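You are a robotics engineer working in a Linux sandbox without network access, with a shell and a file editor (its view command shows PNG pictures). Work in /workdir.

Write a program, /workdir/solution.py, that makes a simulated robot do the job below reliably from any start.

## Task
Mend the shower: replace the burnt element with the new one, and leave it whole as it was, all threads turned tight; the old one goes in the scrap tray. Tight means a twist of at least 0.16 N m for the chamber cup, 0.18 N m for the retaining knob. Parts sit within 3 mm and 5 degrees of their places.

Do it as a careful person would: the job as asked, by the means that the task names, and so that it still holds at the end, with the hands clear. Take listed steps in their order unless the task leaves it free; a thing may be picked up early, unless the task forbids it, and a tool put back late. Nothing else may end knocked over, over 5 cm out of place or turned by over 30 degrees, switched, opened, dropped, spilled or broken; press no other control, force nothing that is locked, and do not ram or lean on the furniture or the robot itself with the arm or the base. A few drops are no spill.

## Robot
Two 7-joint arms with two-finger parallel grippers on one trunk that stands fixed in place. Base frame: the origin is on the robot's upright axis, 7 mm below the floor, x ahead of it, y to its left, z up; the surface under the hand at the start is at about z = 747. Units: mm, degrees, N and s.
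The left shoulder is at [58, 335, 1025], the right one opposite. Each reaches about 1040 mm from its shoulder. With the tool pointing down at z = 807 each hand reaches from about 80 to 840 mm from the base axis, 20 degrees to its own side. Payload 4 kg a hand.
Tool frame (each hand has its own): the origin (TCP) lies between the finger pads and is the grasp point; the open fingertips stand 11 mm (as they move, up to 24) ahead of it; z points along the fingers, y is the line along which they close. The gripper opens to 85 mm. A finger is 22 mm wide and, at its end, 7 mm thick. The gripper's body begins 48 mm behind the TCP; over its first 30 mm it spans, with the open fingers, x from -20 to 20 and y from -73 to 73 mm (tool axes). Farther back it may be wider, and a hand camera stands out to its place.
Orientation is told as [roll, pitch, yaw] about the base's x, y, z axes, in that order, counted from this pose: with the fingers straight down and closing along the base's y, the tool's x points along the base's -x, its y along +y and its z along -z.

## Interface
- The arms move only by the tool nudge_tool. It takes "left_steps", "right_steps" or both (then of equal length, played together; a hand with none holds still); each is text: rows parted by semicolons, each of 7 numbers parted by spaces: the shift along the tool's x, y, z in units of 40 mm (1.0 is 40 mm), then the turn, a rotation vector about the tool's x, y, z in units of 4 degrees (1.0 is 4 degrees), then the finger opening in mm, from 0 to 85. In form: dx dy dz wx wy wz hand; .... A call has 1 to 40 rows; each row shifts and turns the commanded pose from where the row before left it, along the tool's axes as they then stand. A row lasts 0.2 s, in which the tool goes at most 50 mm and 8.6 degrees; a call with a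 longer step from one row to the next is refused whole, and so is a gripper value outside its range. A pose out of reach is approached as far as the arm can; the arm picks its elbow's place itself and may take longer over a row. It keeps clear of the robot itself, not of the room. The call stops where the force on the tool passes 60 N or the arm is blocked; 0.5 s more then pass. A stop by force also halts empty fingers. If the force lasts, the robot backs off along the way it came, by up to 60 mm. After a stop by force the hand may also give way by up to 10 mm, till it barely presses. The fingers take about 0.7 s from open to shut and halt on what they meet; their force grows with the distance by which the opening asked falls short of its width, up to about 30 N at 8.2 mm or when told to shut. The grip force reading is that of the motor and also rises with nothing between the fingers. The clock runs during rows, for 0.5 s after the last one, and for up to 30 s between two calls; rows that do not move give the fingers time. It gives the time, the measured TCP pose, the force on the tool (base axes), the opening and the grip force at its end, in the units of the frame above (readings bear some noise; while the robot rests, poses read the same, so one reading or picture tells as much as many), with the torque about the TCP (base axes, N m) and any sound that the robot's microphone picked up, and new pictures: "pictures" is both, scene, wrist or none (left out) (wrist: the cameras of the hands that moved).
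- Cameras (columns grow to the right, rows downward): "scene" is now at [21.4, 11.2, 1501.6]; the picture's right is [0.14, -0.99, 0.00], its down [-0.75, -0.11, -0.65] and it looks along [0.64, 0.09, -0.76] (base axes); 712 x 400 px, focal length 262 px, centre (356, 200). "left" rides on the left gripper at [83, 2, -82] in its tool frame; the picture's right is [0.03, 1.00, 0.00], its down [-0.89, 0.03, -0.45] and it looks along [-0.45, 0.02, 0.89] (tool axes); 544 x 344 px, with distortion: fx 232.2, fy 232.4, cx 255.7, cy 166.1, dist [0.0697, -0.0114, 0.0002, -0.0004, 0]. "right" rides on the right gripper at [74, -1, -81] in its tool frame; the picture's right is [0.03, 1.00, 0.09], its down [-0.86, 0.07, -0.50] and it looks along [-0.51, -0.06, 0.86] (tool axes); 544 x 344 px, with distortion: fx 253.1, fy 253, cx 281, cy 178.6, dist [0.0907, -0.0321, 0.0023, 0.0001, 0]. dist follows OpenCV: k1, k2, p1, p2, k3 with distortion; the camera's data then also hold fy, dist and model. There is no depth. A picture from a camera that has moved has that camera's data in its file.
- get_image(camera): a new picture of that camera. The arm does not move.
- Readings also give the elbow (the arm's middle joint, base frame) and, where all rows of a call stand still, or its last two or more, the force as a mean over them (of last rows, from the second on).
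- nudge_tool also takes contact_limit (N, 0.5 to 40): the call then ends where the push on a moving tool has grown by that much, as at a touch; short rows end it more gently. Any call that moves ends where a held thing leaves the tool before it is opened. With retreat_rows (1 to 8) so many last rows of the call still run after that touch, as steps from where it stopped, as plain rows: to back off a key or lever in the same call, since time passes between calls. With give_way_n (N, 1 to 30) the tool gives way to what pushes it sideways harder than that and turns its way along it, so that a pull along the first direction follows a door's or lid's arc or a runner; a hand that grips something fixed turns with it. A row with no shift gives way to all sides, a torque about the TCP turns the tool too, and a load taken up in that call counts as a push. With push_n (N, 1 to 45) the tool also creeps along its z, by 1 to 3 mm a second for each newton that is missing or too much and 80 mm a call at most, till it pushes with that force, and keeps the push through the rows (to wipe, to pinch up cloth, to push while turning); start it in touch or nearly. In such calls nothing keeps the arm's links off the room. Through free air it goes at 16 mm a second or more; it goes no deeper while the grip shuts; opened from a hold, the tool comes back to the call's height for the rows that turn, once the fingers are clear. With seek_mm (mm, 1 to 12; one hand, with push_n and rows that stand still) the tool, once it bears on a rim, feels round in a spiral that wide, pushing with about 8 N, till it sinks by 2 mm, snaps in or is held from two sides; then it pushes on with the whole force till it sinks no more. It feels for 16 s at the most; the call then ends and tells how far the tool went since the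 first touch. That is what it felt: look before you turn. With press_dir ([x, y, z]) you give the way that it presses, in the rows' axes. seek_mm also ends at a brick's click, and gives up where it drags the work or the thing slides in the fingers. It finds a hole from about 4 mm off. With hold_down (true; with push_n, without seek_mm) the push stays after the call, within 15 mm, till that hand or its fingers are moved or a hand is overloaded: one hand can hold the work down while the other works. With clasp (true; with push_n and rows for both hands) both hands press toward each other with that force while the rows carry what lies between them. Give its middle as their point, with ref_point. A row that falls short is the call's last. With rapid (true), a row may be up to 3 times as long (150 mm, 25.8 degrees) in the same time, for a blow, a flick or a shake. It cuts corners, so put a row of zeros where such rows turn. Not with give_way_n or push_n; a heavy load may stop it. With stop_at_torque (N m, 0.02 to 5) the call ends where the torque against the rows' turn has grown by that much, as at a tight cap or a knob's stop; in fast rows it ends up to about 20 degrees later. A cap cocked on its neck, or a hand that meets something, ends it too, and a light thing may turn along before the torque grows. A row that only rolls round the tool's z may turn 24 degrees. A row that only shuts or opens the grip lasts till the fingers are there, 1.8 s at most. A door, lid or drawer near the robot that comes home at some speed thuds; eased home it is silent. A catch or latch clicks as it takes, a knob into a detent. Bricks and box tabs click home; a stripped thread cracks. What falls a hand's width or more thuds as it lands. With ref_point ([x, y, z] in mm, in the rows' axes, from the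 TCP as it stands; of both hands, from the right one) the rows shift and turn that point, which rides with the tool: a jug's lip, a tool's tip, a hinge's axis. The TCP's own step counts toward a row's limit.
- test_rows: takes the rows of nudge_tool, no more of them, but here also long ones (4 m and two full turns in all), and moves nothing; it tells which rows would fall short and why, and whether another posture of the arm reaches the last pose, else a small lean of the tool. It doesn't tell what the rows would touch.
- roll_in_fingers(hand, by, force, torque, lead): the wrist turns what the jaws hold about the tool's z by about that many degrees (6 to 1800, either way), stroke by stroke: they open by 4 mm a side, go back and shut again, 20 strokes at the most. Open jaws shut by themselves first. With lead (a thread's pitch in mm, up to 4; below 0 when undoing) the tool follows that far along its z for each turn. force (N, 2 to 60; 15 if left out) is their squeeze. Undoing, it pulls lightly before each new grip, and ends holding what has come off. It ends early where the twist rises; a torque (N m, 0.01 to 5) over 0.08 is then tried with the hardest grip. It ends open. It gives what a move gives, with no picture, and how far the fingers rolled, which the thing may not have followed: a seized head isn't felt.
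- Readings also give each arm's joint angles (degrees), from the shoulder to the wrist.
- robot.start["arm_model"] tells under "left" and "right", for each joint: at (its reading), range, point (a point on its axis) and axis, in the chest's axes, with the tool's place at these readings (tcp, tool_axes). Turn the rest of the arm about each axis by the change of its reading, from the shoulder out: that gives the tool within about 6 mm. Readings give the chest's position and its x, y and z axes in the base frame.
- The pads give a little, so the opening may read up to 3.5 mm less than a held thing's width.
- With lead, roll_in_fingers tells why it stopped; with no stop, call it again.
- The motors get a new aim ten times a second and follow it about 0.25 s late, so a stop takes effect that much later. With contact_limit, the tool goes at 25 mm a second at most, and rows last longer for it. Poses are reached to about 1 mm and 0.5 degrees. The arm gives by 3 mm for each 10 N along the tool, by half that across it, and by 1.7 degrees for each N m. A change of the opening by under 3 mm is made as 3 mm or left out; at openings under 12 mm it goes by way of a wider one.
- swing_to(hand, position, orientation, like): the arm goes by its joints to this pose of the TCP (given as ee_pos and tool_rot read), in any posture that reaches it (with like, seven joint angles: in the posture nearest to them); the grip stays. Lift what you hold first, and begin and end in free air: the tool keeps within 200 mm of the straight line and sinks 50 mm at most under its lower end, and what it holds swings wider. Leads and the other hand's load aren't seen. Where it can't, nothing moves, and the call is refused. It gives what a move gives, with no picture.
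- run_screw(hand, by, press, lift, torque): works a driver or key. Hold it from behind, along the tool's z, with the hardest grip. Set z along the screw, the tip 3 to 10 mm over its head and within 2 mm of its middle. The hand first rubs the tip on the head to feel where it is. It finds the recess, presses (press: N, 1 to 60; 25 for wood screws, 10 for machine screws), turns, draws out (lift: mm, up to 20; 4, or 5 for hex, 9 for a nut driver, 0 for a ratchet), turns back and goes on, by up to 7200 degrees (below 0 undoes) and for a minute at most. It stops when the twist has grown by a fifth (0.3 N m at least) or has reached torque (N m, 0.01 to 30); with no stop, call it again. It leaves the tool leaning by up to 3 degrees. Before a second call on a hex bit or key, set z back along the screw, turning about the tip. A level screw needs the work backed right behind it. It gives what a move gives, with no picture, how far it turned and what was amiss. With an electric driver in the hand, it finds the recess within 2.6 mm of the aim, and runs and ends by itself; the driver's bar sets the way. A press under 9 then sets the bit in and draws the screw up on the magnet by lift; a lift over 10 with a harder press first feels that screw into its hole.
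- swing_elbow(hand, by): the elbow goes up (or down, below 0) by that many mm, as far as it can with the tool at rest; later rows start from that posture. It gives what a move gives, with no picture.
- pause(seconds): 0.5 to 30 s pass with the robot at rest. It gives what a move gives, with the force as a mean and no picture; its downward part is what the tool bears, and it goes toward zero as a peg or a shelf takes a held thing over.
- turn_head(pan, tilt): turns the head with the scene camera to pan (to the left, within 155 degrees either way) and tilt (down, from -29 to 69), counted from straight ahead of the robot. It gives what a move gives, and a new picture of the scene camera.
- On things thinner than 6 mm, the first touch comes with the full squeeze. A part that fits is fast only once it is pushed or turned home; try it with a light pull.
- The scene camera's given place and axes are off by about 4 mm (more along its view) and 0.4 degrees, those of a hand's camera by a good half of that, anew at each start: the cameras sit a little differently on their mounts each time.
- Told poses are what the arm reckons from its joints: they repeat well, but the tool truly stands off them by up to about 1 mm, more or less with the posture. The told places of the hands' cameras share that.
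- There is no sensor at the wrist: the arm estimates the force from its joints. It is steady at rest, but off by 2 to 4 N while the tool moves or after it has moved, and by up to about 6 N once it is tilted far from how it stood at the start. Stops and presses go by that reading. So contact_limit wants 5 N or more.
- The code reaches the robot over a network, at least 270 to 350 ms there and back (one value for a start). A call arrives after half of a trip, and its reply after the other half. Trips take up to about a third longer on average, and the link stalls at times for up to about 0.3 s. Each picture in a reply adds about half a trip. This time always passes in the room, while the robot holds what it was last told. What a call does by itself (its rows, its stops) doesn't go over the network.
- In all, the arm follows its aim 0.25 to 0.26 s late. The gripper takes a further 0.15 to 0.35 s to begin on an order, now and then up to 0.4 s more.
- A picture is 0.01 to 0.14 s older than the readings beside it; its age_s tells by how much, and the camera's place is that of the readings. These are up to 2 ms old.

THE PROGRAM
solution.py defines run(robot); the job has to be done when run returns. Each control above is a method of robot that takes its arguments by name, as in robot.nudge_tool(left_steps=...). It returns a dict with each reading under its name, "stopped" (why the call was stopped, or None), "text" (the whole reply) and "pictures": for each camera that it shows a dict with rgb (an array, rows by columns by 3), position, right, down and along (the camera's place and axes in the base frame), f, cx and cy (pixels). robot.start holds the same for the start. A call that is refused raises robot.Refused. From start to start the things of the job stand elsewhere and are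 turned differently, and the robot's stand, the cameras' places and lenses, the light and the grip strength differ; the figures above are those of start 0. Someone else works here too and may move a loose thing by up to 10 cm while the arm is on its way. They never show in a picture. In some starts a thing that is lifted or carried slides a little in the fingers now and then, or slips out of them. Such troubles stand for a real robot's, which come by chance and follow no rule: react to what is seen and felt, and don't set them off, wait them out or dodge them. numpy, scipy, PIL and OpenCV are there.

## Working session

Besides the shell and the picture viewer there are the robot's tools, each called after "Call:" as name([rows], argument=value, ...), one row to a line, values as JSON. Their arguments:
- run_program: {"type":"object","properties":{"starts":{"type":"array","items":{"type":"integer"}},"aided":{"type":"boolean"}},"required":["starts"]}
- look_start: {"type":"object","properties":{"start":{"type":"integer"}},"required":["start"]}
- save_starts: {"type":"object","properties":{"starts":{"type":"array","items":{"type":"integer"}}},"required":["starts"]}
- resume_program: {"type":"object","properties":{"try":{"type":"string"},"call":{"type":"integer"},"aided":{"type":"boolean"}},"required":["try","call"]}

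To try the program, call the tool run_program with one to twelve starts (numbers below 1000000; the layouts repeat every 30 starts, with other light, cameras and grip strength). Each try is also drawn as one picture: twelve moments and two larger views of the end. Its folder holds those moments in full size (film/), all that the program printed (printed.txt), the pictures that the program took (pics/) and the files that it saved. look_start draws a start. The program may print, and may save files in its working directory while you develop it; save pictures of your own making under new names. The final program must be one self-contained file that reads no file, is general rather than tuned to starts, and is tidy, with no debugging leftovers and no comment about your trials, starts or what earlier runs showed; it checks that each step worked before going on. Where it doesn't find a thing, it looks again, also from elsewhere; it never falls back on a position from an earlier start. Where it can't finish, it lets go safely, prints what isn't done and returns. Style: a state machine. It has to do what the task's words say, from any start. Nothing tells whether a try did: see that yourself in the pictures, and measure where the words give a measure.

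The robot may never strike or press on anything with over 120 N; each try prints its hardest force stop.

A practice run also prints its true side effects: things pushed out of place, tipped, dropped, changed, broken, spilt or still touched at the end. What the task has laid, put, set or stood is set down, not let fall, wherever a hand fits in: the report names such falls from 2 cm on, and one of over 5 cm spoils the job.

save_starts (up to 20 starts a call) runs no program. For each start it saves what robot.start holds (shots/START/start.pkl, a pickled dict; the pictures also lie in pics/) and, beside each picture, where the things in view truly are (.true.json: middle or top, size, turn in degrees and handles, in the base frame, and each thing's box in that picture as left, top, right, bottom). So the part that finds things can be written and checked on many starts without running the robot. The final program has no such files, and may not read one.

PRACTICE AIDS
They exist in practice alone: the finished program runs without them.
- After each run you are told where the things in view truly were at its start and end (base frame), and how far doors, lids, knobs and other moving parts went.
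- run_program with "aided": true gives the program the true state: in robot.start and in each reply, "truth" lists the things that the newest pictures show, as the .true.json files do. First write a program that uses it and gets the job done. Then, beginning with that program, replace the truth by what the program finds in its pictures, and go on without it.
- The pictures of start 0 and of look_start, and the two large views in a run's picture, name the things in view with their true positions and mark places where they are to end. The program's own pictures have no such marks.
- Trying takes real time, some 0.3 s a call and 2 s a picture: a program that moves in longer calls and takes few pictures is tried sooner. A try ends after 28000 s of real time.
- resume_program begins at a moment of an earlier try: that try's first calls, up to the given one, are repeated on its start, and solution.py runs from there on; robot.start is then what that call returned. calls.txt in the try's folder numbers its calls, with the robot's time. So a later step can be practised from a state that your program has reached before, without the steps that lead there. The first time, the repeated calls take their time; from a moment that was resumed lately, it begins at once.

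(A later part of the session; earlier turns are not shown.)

```bash
cd /workdir && cat src/10_head.py src/20_shapes.py src/30_vision.py
```

```text
"""Mend the electric shower: open it, swap the element, close it tight.

Lengths are in mm, angles in degrees, all in the robot's base frame unless noted.
"""
from collections import Counter, namedtuple

import cv2
import numpy as np
from scipy.optimize import least_squares
from scipy.spatial.transform import Rotation


class Setback(Exception):
    """A step did not work out. The state machine recovers and tries it again."""


# ---------------------------------------------------------------- geometry

X, Y, Z = np.eye(3)
TOOL_DOWN = np.diag([-1.0, 1.0, -1.0])


def unit(v):
    return v / np.maximum(np.linalg.norm(v, axis=-1, keepdims=True), 1e-9)


def length(v):
    return float(np.linalg.norm(v))


def level(v):
    """The horizontal part of a vector."""
    return np.asarray(v, float) * [1, 1, 0]


def turn(vector):
    """The rotation matrix of a rotation vector."""
    return Rotation.from_rotvec(np.array(vector, float), degrees=True).as_matrix()


def turn_vector(matrix):
    return Rotation.from_matrix(matrix).as_rotvec(degrees=True)


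def angle_between(a, b):
    return float(np.degrees(np.arctan2(length(np.cross(a, b)), a @ b)))


def turn_onto(a, b):
    """The shortest rotation that takes direction a to direction b."""
    about = np.cross(a, b)
    if length(about) < 1e-9:
        about = np.cross(a, X if abs(a[0]) < 0.9 else Y)
    return turn(unit(about) * angle_between(a, b))


def bearing(v):
    return float(np.degrees(np.arctan2(v[1], v[0])))


def heading(degrees):
    return turn(Z * degrees) @ X


def wrap(degrees):
    return (degrees + 180) % 360 - 180


def grid(*axes):
    """All combinations of the given values, one to a row."""
    return np.stack(np.meshgrid(*axes), -1).reshape(-1, len(axes)).astype(float)


class Pose:
    """A place p and the axes R of a frame."""

    def __init__(self, p, R=None):
        self.p = np.array(p, float)
        self.R = np.eye(3) if R is None else np.array(R, float)

    @property
    def axis(self):
        return self.R[:, 2]

    def __matmul__(self, other):
        return Pose(self.out(other.p), self.R @ other.R)

    def inverse(self):
        return Pose(-self.p @ self.R, self.R.T)

    def out(self, points):
        return np.asarray(points, float) @ self.R.T + self.p

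    def into(self, points):
        return (np.asarray(points, float) - self.p) @ self.R

    def shifted(self, by):
        return Pose(self.p + by, self.R)

    def rolled(self, degrees):
        return Pose(self.p, self.R @ turn(Z * degrees))

    def turned(self, rotation, about):
        return Pose(about + rotation @ (self.p - about), rotation @ self.R)

    def toward(self, other, share):
        return Pose(self.p + (other.p - self.p) * share,
                    self.R @ turn(turn_vector(self.R.T @ other.R) * share))


# ---------------------------------------------------------------- the parts

Ring = namedtuple("Ring", "radius low high paint")


class Shape:
    """A round part as a stack of cylinders on its z axis, in the proportions of the shower.

    The true size is measured at each start and applied with scaled().
    """

    def __init__(self, rings, sieve=None, scale=1.0):
        self.rings = [Ring(*ring) for ring in rings]
        self.sieve = sieve      # height of the face with the spray holes, if it has one
        self.scale = scale
        self.height = max(ring.high for ring in self.rings)
        self.radius = max(ring.radius for ring in self.rings)

    def scaled(self, k):
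        rings = [(r * k, low * k, high * k, paint) for r, low, high, paint in self.rings]
        return Shape(rings, self.sieve and self.sieve * k, self.scale * k)

    def under(self, other, at):
        """This shape with another one stacked on it at the given height."""
        rings = [(r, low + at, high + at, paint) for r, low, high, paint in other.rings]
        sieve = other.sieve + at if other.sieve else self.sieve
        return Shape(self.rings + rings, sieve, self.scale)

    def cast(self, eye, rays):
        """For unit rays from the eye: the first ring hit (-1 for none) and the distance to it."""
        a = np.maximum(rays[:, 0] ** 2 + rays[:, 1] ** 2, 1e-12)
        b = rays[:, :2] @ eye[:2]
        rise = np.where(np.abs(rays[:, 2]) < 1e-9, 1e-9, rays[:, 2])
        first, nearest = np.full(len(rays), -1), np.full(len(rays), np.inf)
        for index, ring in enumerate(self.rings):
            square = b * b - a * (eye[:2] @ eye[:2] - ring.radius ** 2)
            root = np.sqrt(np.maximum(square, 0))
            ends = (np.array([[ring.low], [ring.high]]) - eye[2]) / rise
            enter = np.maximum((-b - root) / a, ends.min(0))
            leave = np.minimum((-b + root) / a, ends.max(0))
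            hit = (square > 0) & (enter < leave) & (enter > 0) & (enter < nearest)
            first[hit], nearest[hit] = index, enter[hit]
        return first, nearest

    def rims(self, count=16):
        """Points round the ends of all rings."""
        round_ = np.linspace(0, 2 * np.pi, count, endpoint=False)
        circle = np.c_[np.cos(round_), np.sin(round_), 0 * round_]
        return np.vstack([circle * ring.radius + Z * z
                          for ring in self.rings for z in (ring.low, ring.high)])

    def resting(self, axes, spot):
        """The pose with these axes in which the part rests with its middle over the spot."""
        lowest = (self.rims() @ axes.T)[:, 2].min()
        return Pose(spot - level(axes[:, 2]) * self.height / 2 - Z * lowest, axes)


ELEMENT_SEAT, CUP_SEAT, PLATE_SEAT, KNOB_SEAT = 62.3, 62.8, 78.3, 118.3    # over the mat
SIEVE_RADII = np.array([36.0, 45.0, 54.0])

KNOB = Shape([(16, 0, 28, "blue")])
PLATE = Shape([(62, 0, 16, "white"), (28.5, 16, 40, "white")], sieve=16)
CUP = Shape([(24.5, 0, 52, "grey"), (3.8, 52, 79, "grey")])
COVER = CUP.under(PLATE, PLATE_SEAT - CUP_SEAT).under(KNOB, KNOB_SEAT - CUP_SEAT)
NEW = Shape([(11.3, 0, 10.3, "brass"), (9, 10.3, 34.6, "coil"), (14.5, 34.6, 45.4, "cream")])
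BURNT = Shape([(11.3, 0, 10.3, "brass"), (10, 10.3, 34.6, "char"), (14.5, 34.6, 45.4, "char")])
BOWL = Shape([(50, 10, 35, "bowl"), (58, 35, 55, "bowl"), (62, 55, 78, "bowl")])
OPEN_SHOWER = BOWL.under(Shape([(62.4, 0, 1.1, "white")]), 77)
SHOWER = BOWL.under(PLATE, PLATE_SEAT).under(KNOB, KNOB_SEAT)

# handle: the ring to grip; seat: the foot's height over the mat; entry: how far over its seat
# the part stands at most once it has found its way in; pitch and turns: those of its thread
Kind = namedtuple("Kind", "shape handle seat entry pitch turns")
KINDS = {
    "burnt element": Kind(BURNT, 2, ELEMENT_SEAT, 4.0, None, 0),
    "new element": Kind(NEW, 2, ELEMENT_SEAT, 4.0, None, 0),
    "cup": Kind(CUP, 0, CUP_SEAT, 9.0, 3.0, 2.3),
    "plate": Kind(PLATE, 1, PLATE_SEAT, 4.0, None, 0),
    "knob": Kind(KNOB, 0, KNOB_SEAT, 13.0, 1.25, 6.0),
    "cover": Kind(COVER, 4, CUP_SEAT, 9.0, 3.0, 2.3),      # cup, plate and knob in one piece
}


class Part:
    """A part at its measured size, and where it was last seen or put."""

    def __init__(self, name, scale, pose):
        kind = KINDS[name]
        self.name, self.pose = name, pose
        self.shape = kind.shape.scaled(scale)
        self.handle = self.shape.rings[kind.handle]
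        self.width = 2 * self.handle.radius
        self.seat = kind.seat * scale
        self.entry, self.pitch, self.turns = kind.entry, kind.pitch, kind.turns
        self.mounted = False

    @property
    def middle(self):
        return self.pose.out(Z * self.shape.height / 2)

    @property
    def grip_point(self):
        return self.pose.out(Z * (self.handle.high - 1))

    @property
    def upright(self):
        return self.pose.axis[2] > 0.9

    def mount(self, shower, over=0.0):
        self.pose, self.mounted = shower.shifted(Z * (self.seat + over)), True


# ---------------------------------------------------------------- seeing

# Each paint's redness, blueness and brightness (logarithms, against white) and their spreads.
PAINTS = {
    "white": ((0.0, 0.0, -0.05), (0.07, 0.08, 0.3)),
    "blue": ((-0.47, 0.78, -0.1), (0.25, 0.25, 0.5)),
    "grey": ((-0.01, 0.03, -0.38), (0.06, 0.07, 0.3)),
    "cream": ((0.04, -0.14, -0.05), (0.07, 0.08, 0.4)),
    "coil": ((0.02, -0.06, -0.55), (0.08, 0.11, 0.4)),
    "brass": ((0.2, -0.85, -0.55), (0.18, 0.27, 0.6)),
    "char": ((0.1, -0.12, -1.25), (0.08, 0.11, 0.4)),
}


def fingertip(opening):
    """How far the fingertips stand ahead of the TCP at this opening."""
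    return float(np.interp(opening, [0, 20, 40, 60, 85], [24, 23.8, 22, 18.3, 11]))


def sample(image, pixels):
    """The image's values at the given pixels, interpolated."""
    where = np.clip(pixels, -1e4, 1e4).astype(np.float32).reshape(len(pixels), -1, 2)
    found = cv2.remap(image, where, None, cv2.INTER_LINEAR, borderMode=cv2.BORDER_REPLICATE)
    return found.reshape(pixels.shape[:-1] + image.shape[2:])


class View:
    """A picture with its camera. fix is the measured error of the camera's mount."""

    def __init__(self, picture, fix=None, tool=None, opening=85.0, white=None):
        self.rgb = cv2.GaussianBlur(picture["rgb"].astype(np.float32), (0, 0), 0.7)
        self.balance(self.brightest() if white is None else white)
        axes = np.array([picture["right"], picture["down"], picture["along"]], float).T
        self.told = Pose(picture["position"], Rotation.from_matrix(axes).as_matrix())
        self.camera = self.told @ fix if fix else self.told
        self.focal = np.array([picture["f"], picture.get("fy", picture["f"])], float)
        self.centre = np.array([picture["cx"], picture["cy"]], float)
        self.dist = np.array(picture.get("dist", np.zeros(5)), float)
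        self.size = np.array(self.rgb.shape[1::-1])
        self.tool, self.opening = tool, opening

    def brightest(self, mask=...):
        colours = self.rgb[mask].reshape(-1, 3)
        paleness = colours.min(1)
        return 0.95 * colours[paleness >= np.percentile(paleness, 95)].mean(0)

    def balance(self, white):
        red, green, blue = np.moveaxis(np.log(self.rgb / np.float32(white) + 0.02), -1, 0)
        self.redness, self.blueness = red - green, blue - (red + green) / 2
        self.brightness = np.maximum(np.maximum(red, green), blue)
        self.matches = {}

    def match(self, paint):
        """For each pixel, how much it looks like the paint, from 0 to 1."""
        if paint not in self.matches:
            tones = self.redness, self.blueness, self.brightness
            self.matches[paint] = np.exp(-0.5 * sum(((tone - mean) / spread) ** 2 for tone, mean, spread
                                                    in zip(tones, *PAINTS[paint])))
        return self.matches[paint]

    def project(self, points, camera=None):
        local = (camera or self.camera).into(points)
        x, y = np.moveaxis(local[..., :2] / np.maximum(local[..., 2:], 1.0), -1, 0)
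        k1, k2, p1, p2, k3 = self.dist
        r2 = np.minimum(x * x + y * y, 3.0)
        gain = 1 + r2 * (k1 + r2 * (k2 + r2 * k3))
        bent = np.stack([x * gain + 2 * p1 * x * y + p2 * (r2 + 2 * x * x),
                         y * gain + 2 * p2 * x * y + p1 * (r2 + 2 * y * y)], -1)
        return bent * self.focal + self.centre

    def rays(self, pixels):
        flat = ((np.asarray(pixels, float) - self.centre) / self.focal).reshape(-1, 1, 2)
        flat = cv2.undistortPoints(flat, np.eye(3), self.dist).reshape(-1, 2)
        return unit(np.c_[flat, np.ones(len(flat))]) @ self.camera.R.T

    def on_plane(self, pixels, point, normal=Z):
        rays = self.rays(pixels)
        along = ((point - self.camera.p) @ normal) / (rays @ normal)
        return self.camera.p + rays * along[:, None]

    def sees(self, points):
        """Which points lie in the picture and not behind the hand's own fingers."""
        pixels = self.project(points)
        seen = np.all((pixels > 3) & (pixels < self.size - 4), -1)
        if self.tool is not None:
            eye = self.tool.into(self.camera.p)
            rays = self.tool.into(points) - eye
            tip, gap = fingertip(self.opening), self.opening / 2
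            for side in (13.0, 0.0, -13.0):
                share = (side - eye[0]) / np.minimum(rays[..., 0], -1e-6)
                y = np.abs(eye[1] + share * rays[..., 1])
                back = tip + 2 - eye[2] - share * rays[..., 2]
                finger = (back > 0) & (y > gap - 2) & (y < gap + 16 + 1.5 * np.maximum(back - 25, 0))
                seen &= ~((share < 1.05) & (finger | (back > 66)))
        return seen


Outline = namedtuple("Outline", "points pixels normals")


def outline(view, shape, pose, spacing=3.0):
    """Where the part's paints meet each other or the background, as the view shows them."""
    eye = pose.into(view.camera.p)
    step = spacing * length(eye - Z * shape.height / 2) / view.focal[0]
    points, tangents = [], []
    for ring in shape.rings:
        round_ = np.linspace(0, 2 * np.pi, max(8, int(2 * np.pi * ring.radius / step)), endpoint=False)
        circle = np.c_[np.cos(round_), np.sin(round_), 0 * round_]
        for z in (ring.low, ring.high):
            points.append(circle * ring.radius + Z * z)
            tangents.append(np.cross(Z, circle))
        if length(eye[:2]) > ring.radius:
            count = max(1, int((ring.high - ring.low) / step))
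            heights = ring.low + (np.arange(count) + 0.5) * (ring.high - ring.low) / count
            for side in (-1, 1):
                flank = bearing(eye) + side * np.degrees(np.arccos(ring.radius / length(eye[:2])))
                points.append(heading(flank) * ring.radius + heights[:, None] * Z)
                tangents.append(np.tile(Z, (count, 1)))
    points, tangents = np.vstack(points), np.vstack(tangents)
    pixels = view.project(pose.out(points))
    normals = unit(view.project(pose.out(points + 0.1 * tangents)) - pixels)[:, ::-1] * [1, -1]
    paints = np.array([ring.paint for ring in shape.rings] + ["none"])
    one, other = (paints[shape.cast(eye, view.rays(pixels + side * normals) @ pose.R)[0]]
                  for side in (-0.4, 0.4))
    in_front = shape.cast(eye, unit(points - eye))[1] > np.linalg.norm(points - eye, axis=1) - 1.0
    keep = (one != other) & (one != "bowl") & (other != "bowl") & in_front & view.sees(pose.out(points))
    return Outline(points[keep], pixels[keep], normals[keep])


def edge_marks(view, shape, pose, reach):
    """The outline, moved onto the picture's strongest edges within reach (pixels)."""
    line = outline(view, shape, pose)
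    if not len(line.points):
        return line
    offsets = np.arange(-reach - 1, reach + 1.01, 0.5)
    profile = np.sqrt(sample(view.rgb, line.pixels[:, None] + offsets[:, None] * line.normals[:, None]))
    slope = np.linalg.norm(profile[:, 2:] - profile[:, :-2], axis=2)
    peak = (slope[:, 1:-1] >= slope[:, :-2]) & (slope[:, 1:-1] > slope[:, 2:])
    merit = peak * slope[:, 1:-1] * np.exp(-0.5 * (offsets[2:-2] / reach) ** 2)
    rows, best = np.arange(len(merit)), merit.argmax(1)
    before, top, after = (slope[rows, best + k] for k in range(3))
    shift = offsets[2:-2][best] + 0.25 * (after - before) / np.maximum(2 * top - before - after, 1e-6)
    keep = merit[rows, best] > 0.25
    return Outline(line.points[keep], (line.pixels + shift[:, None] * line.normals)[keep],
                   line.normals[keep])


def dark_dots(view):
    """Pixels of small dark spots on a bright ground."""
    grey = view.rgb.mean(2)
    ground = cv2.morphologyEx(grey, cv2.MORPH_CLOSE, cv2.getStructuringElement(cv2.MORPH_ELLIPSE, (9, 9)))
    depth = (ground - grey) / np.maximum(ground, 1)
    count, labels, stats, _ = cv2.connectedComponentsWithStats((depth > 0.1).astype(np.uint8))
    rows, columns = np.indices(grey.shape)
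    mass, x, y = (np.bincount(labels.ravel(), ((depth - 0.1) * k).ravel(), count)
                  for k in (1, columns, rows))
    keep = (stats[:, 2:4].max(1) <= 10) & (mass > 0.1)
    return np.c_[x[keep], y[keep]] / mass[keep, None]


def hole_marks(view, shape, pose):
    """The spray holes in the picture, each matched to the nearest circle of holes."""
    dots = dark_dots(view)
    if not len(dots):
        return Outline(np.zeros((0, 3)), dots, dots)
    spots = level(pose.into(view.on_plane(dots, pose.out(Z * shape.sieve), pose.axis)))
    misses = np.abs(np.linalg.norm(spots, axis=1)[:, None] - SIEVE_RADII * shape.scale)
    points = unit(spots) * SIEVE_RADII[misses.argmin(1), None] * shape.scale + Z * shape.sieve
    along = view.project(pose.out(points + np.cross(Z, unit(spots)))) - view.project(pose.out(points))
    keep = (misses.min(1) < 3.0) & view.sees(pose.out(points))
    return Outline(points[keep], dots[keep], (unit(along)[:, ::-1] * [1, -1])[keep])


Fit = namedtuple("Fit", "pose scale fix support holes")


def fit(views, shape, pose, shift, tilt, size=0.0, mount=(0.0, 0.0), reaches=(6, 4, 2, 2)):
    """Move the shape from the given pose until it matches the pictures.

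    shift (along the pose's axes), tilt, size and mount (the camera's place and turn) tell how
    far each may plausibly be off. support is the share of the outline that ends on an edge.
    """
    slack = np.r_[np.ones(3) * shift, np.ones(2) * tilt, size, np.repeat(mount, 3)]
    free = slack > 0

    def unpack(values):
        x = np.zeros(len(slack))
        x[free] = values * slack[free]
        middle = pose.out(Z * shape.height / 2)
        moved = pose.turned(turn(pose.R @ [x[3], x[4], 0]), middle).shifted(pose.R @ x[:3])
        return moved.shifted(-moved.axis * shape.height * x[5]), 1 + x[5], Pose(x[6:9], turn(x[9:]))

    def misses(values):
        moved, scale, fix = unpack(values)
        return [((view.project(moved.out(line.points * scale), camera @ fix) - line.pixels)
                 * line.normals).sum(1) for view, camera, line, _ in marks]

    def cost(values):
        miss = np.concatenate([m / noise for m, (*_, noise) in zip(misses(values), marks)])
        return np.r_[np.sign(miss) * np.sqrt(np.log1p(miss ** 2)), values]

    cameras = [view.camera for view in views]
    values = np.zeros(free.sum())
    for reach in reaches:
        moved, scale, fix = unpack(values)
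        sized, marks = shape.scaled(scale), []
        for view, camera in zip(views, cameras):
            view.camera = camera @ fix
            lines = [(edge_marks(view, sized, moved, reach), max(0.7, reach / 3))]
            if shape.sieve and reach <= 2:
                lines.append((hole_marks(view, sized, moved), 0.25))
            marks += [(view, camera, line._replace(points=line.points / scale), noise)
                      for line, noise in lines]
        values = least_squares(cost, values, diff_step=None, max_nfev=12).x
    moved, scale, fix = unpack(values)
    final = [(np.abs(m), noise < 0.5) for m, (*_, noise) in zip(misses(values), marks)]
    expected = sum(len(outline(view, shape.scaled(scale), moved).points) for view in views)
    for view, camera in zip(views, cameras):
        view.camera = camera
    return Fit(moved, scale, fix,
               sum((m < 1.0).sum() for m, is_hole in final if not is_hole) / max(expected, 20),
               sum((m < 0.6).sum() for m, is_hole in final if is_hole) / len(views))
```

```bash
cd /workdir && cat src/40_finding.py src/50_bench.py src/60_arm.py
```

```text
# ---------------------------------------------------------------- finding

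def cover_pixels(view, shape, pose):
    """Pixels on and round the part that the fingers don't hide, and the paint due at each."""
    corners = view.project(pose.out(shape.rims(8)))
    middle, span = (corners.max(0) + corners.min(0)) / 2, np.ptp(corners, axis=0)
    steps = np.linspace(-0.6, 0.6, 24)
    pixels = middle + span * grid(steps, steps)
    rays = view.rays(pixels)
    first, _ = shape.cast(pose.into(view.camera.p), rays @ pose.R)
    paints = np.array([ring.paint for ring in shape.rings] + ["none"])[first]
    seen = view.sees(view.camera.p + rays * length(pose.out(Z * shape.height / 2) - view.camera.p))
    seen &= (seen & (first >= 0)).sum() > 0.5 * (first >= 0).sum()
    return pixels[seen], paints[seen]


def likeness(view, shape, pose):
    """How well the picture's colours match the part at this pose, from 0 to 1."""
    pixels, paints = cover_pixels(view, shape, pose)
    scores, weights = [], []
    for paint in PAINTS.keys() & set(paints):
        match = sample(view.match(paint), pixels)
        around = match[paints == "none"].sum() / max((paints == "none").sum(), 1)
        scores.append(np.log(max(match[paints == paint].mean() * (1 - around), 0.02)))
        weights.append(np.sqrt((paints == paint).sum()))
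    return float(np.exp(np.average(scores, weights=weights))) if scores else 0.0


def blobs(view, paint, radius, count=3):
    """The pixels where patches of the paint, of about this radius, stand out most."""
    match = view.match(paint)
    strength = cv2.GaussianBlur(match, (0, 0), 0.5 * radius) - cv2.blur(match, (int(5 * radius),) * 2)
    peaks = (strength == cv2.dilate(strength, np.ones((int(2 * radius) + 1,) * 2))) & (strength > 0.05)
    rows, columns = np.nonzero(peaks)
    return np.c_[columns, rows][np.argsort(-strength[peaks])[:count]]


def attitudes(shape):
    """The ways in which the part may rest, as axes."""
    if shape.sieve:
        return [np.eye(3)]
    directions = [Z, -Z] + [heading(degrees) for degrees in range(0, 360, 15)]
    return [turn_onto(Z, direction) for direction in directions]


def spot(view, shape, ground, last=None):
    """The pose at which the picture shows the part best, or None.

    ground(view, pixel, over) gives the point on the pixel's ray that lies so high over what
    a part could rest on. last is where the part is expected.
    """
    guesses = [last] if last else []
    rests = [shape.resting(axes, np.zeros(3)) for axes in attitudes(shape)]
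    distance = length(ground(view, view.centre, shape.height / 2) - view.camera.p)
    for ring in {ring.paint: ring for ring in sorted(shape.rings) if ring.paint in PAINTS}.values():
        for pixel in blobs(view, ring.paint, min(ring.radius * view.focal[0] / distance, 60)):
            for rest in rests:
                middle = rest.out(Z * (ring.low + ring.high) / 2)
                guesses.append(rest.shifted(ground(view, pixel, middle[2]) - middle))
    guesses.sort(key=lambda pose: -likeness(view, shape, pose))
    best, best_score = None, 0.15
    for guess in guesses[:4]:
        found = fit([view], shape, guess, 5, 2 if shape.sieve else 10, reaches=(8, 5, 3, 2))
        score = likeness(view, shape, found.pose) * found.support
        dbg('guess', found.pose.p, found.pose.axis, 'sup %.2f score %.2f' % (found.support, score))  #dbg
        if score > best_score:
            best, best_score = found.pose, score
    return best


def level_ground(height):
    return lambda view, pixel, over: view.on_plane(pixel, Z * (height + over))[0]


def patch(view, mask, height):
    """The rectangle (pose, half sides) round the mask's largest patch, taken to lie level."""
    mask = cv2.morphologyEx(mask.astype(np.uint8), cv2.MORPH_OPEN, np.ones((3, 3)))
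    borders, _ = cv2.findContours(mask, cv2.RETR_EXTERNAL, cv2.CHAIN_APPROX_NONE)
    if not borders:
        return Pose(Z * height), np.zeros(2)
    border = view.on_plane(max(borders, key=cv2.contourArea)[:, 0], Z * height)
    (x, y), sides, yaw = cv2.minAreaRect(border[:, :2].astype(np.float32))
    return Pose([x, y, height], turn(Z * yaw)), np.array(sides) / 2


def floor_plan(view, height):
    """For each pixel, the point that it shows on a level plane."""
    rays = view.rays(grid(np.arange(view.size[0]), np.arange(view.size[1])))
    points = view.camera.p + rays * (height - view.camera.p[2]) / np.minimum(rays[:, 2:], -0.01)
    return points.reshape(view.size[1], view.size[0], 3)


def stand_direction(views, shower, scale):
    """The bearing from the shower's axis to the post of its blue stand."""
    plate = grid(np.linspace(-68, 103, 36), np.linspace(-73, 73, 30), [10]) * scale

    def blue(degrees):
        points = Pose(shower.p, turn(Z * degrees)).out(plate)
        return sum(((sample(view.blueness, view.project(points)) > 0.37) & view.sees(points)).sum()
                   for view in views)

    return max(range(-180, 180, 2), key=blue)


# ---------------------------------------------------------------- the bench

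ROUGH_HEIGHT = 750.0    # of the work surface, good for the first look only
MAT_THICKNESS = 11.0
TRAY_RIM, TRAY_FLOOR = 21.0, 4.0
LEAFLET_HEIGHT = 280.0


class Block:
    """An upright prism on a rectangle grown by corner; hollow down to its floor, if it has one."""

    WALL = 5.0

    def __init__(self, pose, half, top, corner=0.0, floor=None):
        self.pose, self.half, self.top, self.corner = pose, np.array(half), top, corner
        self.floor = top if floor is None else floor

    def gap(self, points):
        """The level distance from its side, below 0 inside."""
        beyond = np.abs(self.pose.into(points)[..., :2]) - self.half
        return np.linalg.norm(np.maximum(beyond, 0), axis=-1) + np.minimum(beyond.max(-1), 0) - self.corner

    def heights(self, points, margin):
        gap = self.gap(points)
        return np.where(gap > margin, -np.inf, np.where(gap < -self.WALL - margin, self.floor, self.top))


def part_blocks(part):
    rise, run = abs(part.pose.axis[2]), length(level(part.pose.axis))
    for ring in part.shape.rings:
        middle, half = part.pose.out(Z * (ring.low + ring.high) / 2), (ring.high - ring.low) / 2
        yield Block(Pose(middle), (0, 0), middle[2] + half * rise + ring.radius * run,
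                    np.hypot(ring.radius, half * run))


class Bench:
    """What stands where on the work surface, as a map of heights."""

    def __init__(self):
        self.mat = self.tray = self.leaflet = self.shower = None
        self.body = []
        self.parts = {}

    def see_mat(self, scene, height):
        plan = floor_plan(scene, height)
        teal = (scene.redness < -0.2) & (scene.blueness > 0.05) & (np.linalg.norm(level(plan), axis=2) < 1200)
        teal &= scene.brightness > np.median(np.append(scene.brightness[teal], 0)) - 0.35
        self.mat = Block(*patch(scene, teal, height), height)
        if self.mat.half.min() < 120:
            raise Setback("the work mat is not in view")
        scene.balance(scene.brightest(self.mat.gap(plan) < 0))

    def see_tray(self, view):
        """Take the tray's place from the view, if that shows all of it."""
        rim = self.mat.top + TRAY_RIM
        near = self.mat.gap(floor_plan(view, rim)) < 120
        pose, half = patch(view, near & (view.redness > 0.7), rim - 3)
        whole = 35 < half.min() < 65 and 50 < half.max() < 85
        dbg('tray', pose.p, half, whole, truth('scrap tray'))  #dbg
        if whole:
            self.tray = Block(pose, half, rim, floor=self.mat.top + TRAY_FLOOR)
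        return whole

    def see_leaflet(self, scene):
        plan = floor_plan(scene, self.mat.top)
        paper = ((scene.match("white") > 0.2) & (self.mat.gap(plan) < 0)).astype(np.uint8)
        shower = scene.project(self.shower.out(SHOWER.rims() * [1.3, 1.3, 1.1]))
        cv2.fillConvexPoly(paper, cv2.convexHull(shower.astype(np.int32)), 0)
        paper = cv2.morphologyEx(paper, cv2.MORPH_CLOSE, np.ones((3, 9)))
        self.leaflet = Block(*patch(scene, paper, self.mat.top), self.mat.top + LEAFLET_HEIGHT, 8)

    def set_shower(self, shower, scale, direction):
        self.shower, foot = shower, shower.p[2]
        stand = Pose(shower.p, turn(Z * direction))
        self.body = [
            Block(stand @ Pose(X * 17.5 * scale), np.array([88, 75]) * scale, foot + 11 * scale),
            Block(stand @ Pose(X * 85 * scale), np.array([28, 22]) * scale, foot + 80 * scale),
            Block(stand, (0, 0), foot + 78 * scale, 63 * scale, floor=foot + 62 * scale),
            Block(stand, (0, 0), foot + 73 * scale, 21 * scale),
        ]

    def things(self, without=None):
        """The blocks of everything but the mat and the given part."""
        parts = [part for part in self.parts.values() if part is not without]
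        return [self.tray, self.leaflet, *self.body, *(b for part in parts for b in part_blocks(part))]

    def heights(self, points, margin=0.0, without=None):
        """The height of the highest thing within the margin round each point."""
        tops = [block.heights(points, margin) for block in [self.mat] + self.things(without)]
        return np.maximum(np.max(tops, axis=0), self.mat.top - MAT_THICKNESS)

    def ground_for(self, part):
        """The ground that spot() needs to look for this part."""
        blocks = [block for block in [self.mat] + self.things(part) if block is not self.leaflet]
        blocks.sort(key=lambda block: -block.floor)

        def ground(view, pixel, over):
            ray = view.rays(pixel)[0]
            for block in blocks + [None]:
                floor = block.floor if block else self.mat.top - MAT_THICKNESS
                point = view.camera.p + ray * (floor + over - view.camera.p[2]) / min(ray[2], -0.01)
                if not block or block.gap(point) < 0:
                    return point

        return ground

    def free_spots(self, part, shoulder):
        """Bare, level places for the part in easy reach of the shoulder, the best first."""
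        steps = np.arange(-280, 281, 20)
        spots = self.shower.p + grid(steps, steps, [0])
        radius = max(part.shape.radius, part.shape.height / 2)
        from_shower = np.linalg.norm(spots - self.shower.p, axis=1)
        from_shoulder = np.linalg.norm(level(spots - shoulder), axis=1)
        edge = self.mat.gap(spots)
        room = np.min([block.gap(spots) for block in self.things(part)], axis=0) - radius
        bare = ((np.abs(edge) > radius + 20) & (room > 40) & (self.leaflet.gap(spots) > 150)
                & (from_shower > 170) & (from_shower < 280) & (np.abs(from_shoulder - 540) < 140))
        cost = 0.3 * from_shower + 0.5 * np.abs(from_shoulder - 550) - np.minimum(room, 100) + 40 * (edge > 0)
        spots[:, 2] = self.mat.top - MAT_THICKNESS * (edge > 0)
        return spots[bare][np.argsort(cost[bare])]


# ---------------------------------------------------------------- moving

WIDE = 85.0             # the gripper's full opening
CLEARANCE = 15.0        # kept from things while travelling
TOUCH = 6.0             # N, the change of force that counts as a touch
ROLL = 150.0            # how far the wrist rolls to either side
EASY_REACH, FULL_REACH = 0.972, 0.99    # shares of the stretched arm's length


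def hand_points(opening):
    """Points on the outside of the fingers, gripper, camera and wrist, in the tool's frame."""
    gap, tip = opening / 2, fingertip(opening)
    half = np.vstack([grid([-11, 0, 11], [gap, gap + 7], [tip, tip - 12]),
                      grid([-12, 0, 12], [gap, gap + 14], [tip - 25, tip - 40]),
                      grid([-20, 0, 20], [gap + 5, gap + 28], [tip - 52]),
                      grid([-24, 0, 24], [0, 25, 50, 76], [-45, -80]),
                      grid([-45, 0, 45], [0, 42], [-80, -130, -200, -310]),
                      grid([50, 80, 108], [0, 25, 48], [-62, -115])])
    return np.vstack([half, half * [1, -1, 1]])


class Arm:
    """One arm: its reach, and its moves over the bench."""

    def __init__(self, robot, side, bench):
        self.robot, self.side, self.bench = robot, side, bench
        self.mirror = 1 if side == "left" else -1
        model = robot.start["arm_model"][side]
        chest = Pose(robot.start["chest position"], np.transpose(robot.start["chest axes"]))
        joints = chest.out(model["point"])
        self.shoulder = level(joints[0]) + Z * joints[1, 2]
        self.upper, self.fore = length(joints[3] - joints[1]), length(joints[5] - joints[3])
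        self.hand = length(chest.out(model["tcp"]) - joints[5])
        self.home = self.stance(self.shoulder + [360, 90 * self.mirror, 5])
        self.reply = robot.start
        self.aim = self.pose            # the commanded pose
        self.opening = WIDE             # the commanded opening
        self.load = self.held = None    # the loose part in the fingers, and its pose in the tool
        self.heard = ""

    def reading(self, name):
        return np.array(self.reply[f"{self.side}_{name}"], float)

    @property
    def pose(self):
        axes = Rotation.from_euler("xyz", self.reading("tool_rot"), degrees=True).as_matrix()
        return Pose(self.reading("ee_pos"), axes @ TOOL_DOWN)

    @property
    def width(self):
        return float(self.reading("gripper_width"))

    # ---- poses

    def stance(self, point, roll=0.0, axis=-Z):
        """The tool at the point, pointing along the axis; unrolled, its camera is on the far side."""
        upright = turn(Z * (bearing(point - self.shoulder) + 180)) @ TOOL_DOWN
        return Pose(point, turn_onto(-Z, axis) @ upright).rolled(roll)

    def roll_of(self, pose):
        return bearing(self.stance(pose.p, 0, pose.axis).R.T @ pose.R[:, 0])

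    def to_wrist(self, pose):
        return pose.p - pose.axis * self.hand - self.shoulder

    def leant(self, pose, reach=EASY_REACH):
        """The pose, leant outward as little as brings it within reach."""
        about = np.cross(unit(level(pose.p - self.shoulder)), Z)
        for _ in range(120):
            if length(self.to_wrist(pose)) < reach * (self.upper + self.fore):
                break
            pose = pose.turned(turn(about * 0.5), pose.p)
        return pose

    def posture(self, pose):
        """The joint angles that reach the pose with the elbow up."""
        reach = self.to_wrist(pose)
        cosine = (reach @ reach - self.upper ** 2 - self.fore ** 2) / (2 * self.upper * self.fore)
        elbow = np.degrees(np.arccos(np.clip(cosine, -1, 1)))
        lift = angle_between(Z, reach) - bearing(X * self.upper + heading(elbow) * self.fore)
        forearm = turn(Z * bearing(reach)) @ turn(Y * (lift + elbow))
        twist, bend, roll = Rotation.from_matrix(forearm.T @ pose.R).as_euler("ZYZ", degrees=True)
        return [-self.mirror * bearing(reach), lift, 0.0, float(elbow),
                self.mirror * float(twist), float(bend), self.mirror * wrap(float(roll) + 180)]

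    def is_easy(self, pose):
        """Whether the arm gets to the pose well clear of its joints' ends and dead points."""
        _, _, _, elbow, twist, bend, roll = self.posture(pose)
        return (18 < elbow < 138 and abs(twist) < 100 and 20 < bend < 110 and abs(roll) < ROLL + 5
                and abs(self.roll_of(pose)) < 170 and abs(roll * self.mirror - self.roll_of(pose)) < 90)

    def room(self, pose, margin=CLEARANCE, opening=None, without=None):
        """How far the hand and its load could sink from the pose before they meet something."""
        points = hand_points(self.width if opening is None else opening)
        if self.load:
            points = np.vstack([points, self.held.out(self.load.shape.rims()), self.held.p])
        points = pose.out(points)
        return float((points[:, 2] - self.bench.heights(points, margin, without or self.load)).min())

    def cleared(self, pose, clearance=CLEARANCE):
        return pose.shifted(Z * max(clearance - self.room(pose), 0))

    # ---- moves

    def note(self, reply):
        """Take in a reply; a load that has left the fingers is a setback."""
        self.reply = reply
        self.heard += str(reply.get("heard") or "")
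        if self.load:
            part, part.pose = self.load, self.pose @ self.held
            if self.width < 12 or "left the" in (reply["stopped"] or ""):
                self.load, self.aim = None, self.pose
                raise Setback(f"the {part.name} slipped out of the fingers")
        return reply["stopped"]

    def play(self, poses, **options):
        """Run one row to each pose. Returns why the move was stopped, or None."""
        for first in range(0, len(poses), 40):
            rows, last = [], self.aim
            for pose in poses[first:first + 40]:
                step, last = last.inverse() @ pose, pose
                numbers = [*step.p / 40, *turn_vector(step.R) / 4, self.opening]
                rows.append(" ".join(f"{number:.5f}" for number in numbers))
            reply = self.robot.nudge_tool(**{f"{self.side}_steps": "; ".join(rows)}, **options)
            self.aim = last
            if self.note(reply):
                self.aim = self.pose
                return reply["stopped"]
            if length(self.pose.p - last.p) > 15 or length(turn_vector(self.pose.R.T @ last.R)) > 8:
                self.aim = self.pose
                raise Setback(f"the {self.side} arm fell short of its aim")
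        return None

    def line(self, targets, step):
        """Poses along straight lines through the targets, a row apart."""
        poses, start = [], self.aim
        for target in targets:
            count = 1 + int(max(length(target.p - start.p) / step,
                                length(turn_vector(start.R.T @ target.R)) / 7.5))
            poses += [self.leant(start.toward(target, (k + 1) / count), FULL_REACH) for k in range(count)]
            start = poses[-1]
        return poses

    def go(self, *targets, step=35.0):
        stopped = self.play(self.line(targets, step))
        if stopped:
            raise Setback(f"the {self.side} arm {stopped}")
        dbg('   track', self.pose.p - self.aim.p, turn_vector(self.pose.R @ self.aim.R.T))  #dbg

    def feel(self, target, limit=TOUCH, step=2.0):
        """Move toward the target until something resists. True if something did."""
        start = self.aim
        way = unit(target.p - start.p)
        stopped = self.play(self.line([target], step), contact_limit=limit)
        if stopped:
            share = (self.pose.p - start.p) @ way / length(target.p - start.p)
            self.aim = self.leant(start.toward(target, share), FULL_REACH)
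        return bool(stopped)

    def roll(self, degrees, feed=0.0, step=22.0, **options):
        """Roll about the tool's axis while feeding along it. True if the roll was stopped."""
        shares = np.linspace(0, 1, 2 + int(abs(degrees) / step))[1:]
        poses = [self.aim.shifted(self.aim.axis * feed * k).rolled(degrees * k) for k in shares]
        return bool(self.play(poses, **options))

    def set_fingers(self, opening):
        self.opening = float(np.clip(opening, 0, WIDE))
        self.play([self.aim])

    def travel(self, target):
        """Go to the target over the top of everything on the bench."""
        start = self.aim
        ends = np.array([[*pose.p, *pose.axis, self.roll_of(pose)] for pose in (start, target)])
        turning = np.hypot(ends[1, 6] - ends[0, 6], angle_between(start.axis, target.axis))
        count = 2 + int(max(length(target.p - start.p) / 34, turning / 6.5))
        way = [self.stance(row[:3], row[6], unit(row[3:6])) for row in np.linspace(*ends, count)]
        lowest = max(pose.p[2] - self.room(pose) for pose in way) + CLEARANCE
        self.go(*[pose.shifted(Z * max(lowest - pose.p[2], 0)) for pose in way], target)
        if abs(self.reading("joint angles")[2]) > 20:
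            self.note(self.robot.swing_elbow(hand=self.side, by=150))
        if length(self.pose.p - self.aim.p) > 2 or angle_between(self.pose.axis, self.aim.axis) > 1:
            dbg('RESYNC')  #dbg
            self.aim = self.pose

    def swing_home(self):
        """Go home by the joints, which also brings the arm into its elbow-up posture."""
        angles = Rotation.from_matrix(self.home.R @ TOOL_DOWN).as_euler("xyz", degrees=True)
        self.note(self.robot.swing_to(hand=self.side, position=self.home.p.tolist(),
                                      orientation=angles.tolist(), like=self.posture(self.home)))
        self.aim = self.home

    def go_home(self):
        if length(self.pose.p - self.home.p) > 10:
            self.travel(self.home)
```

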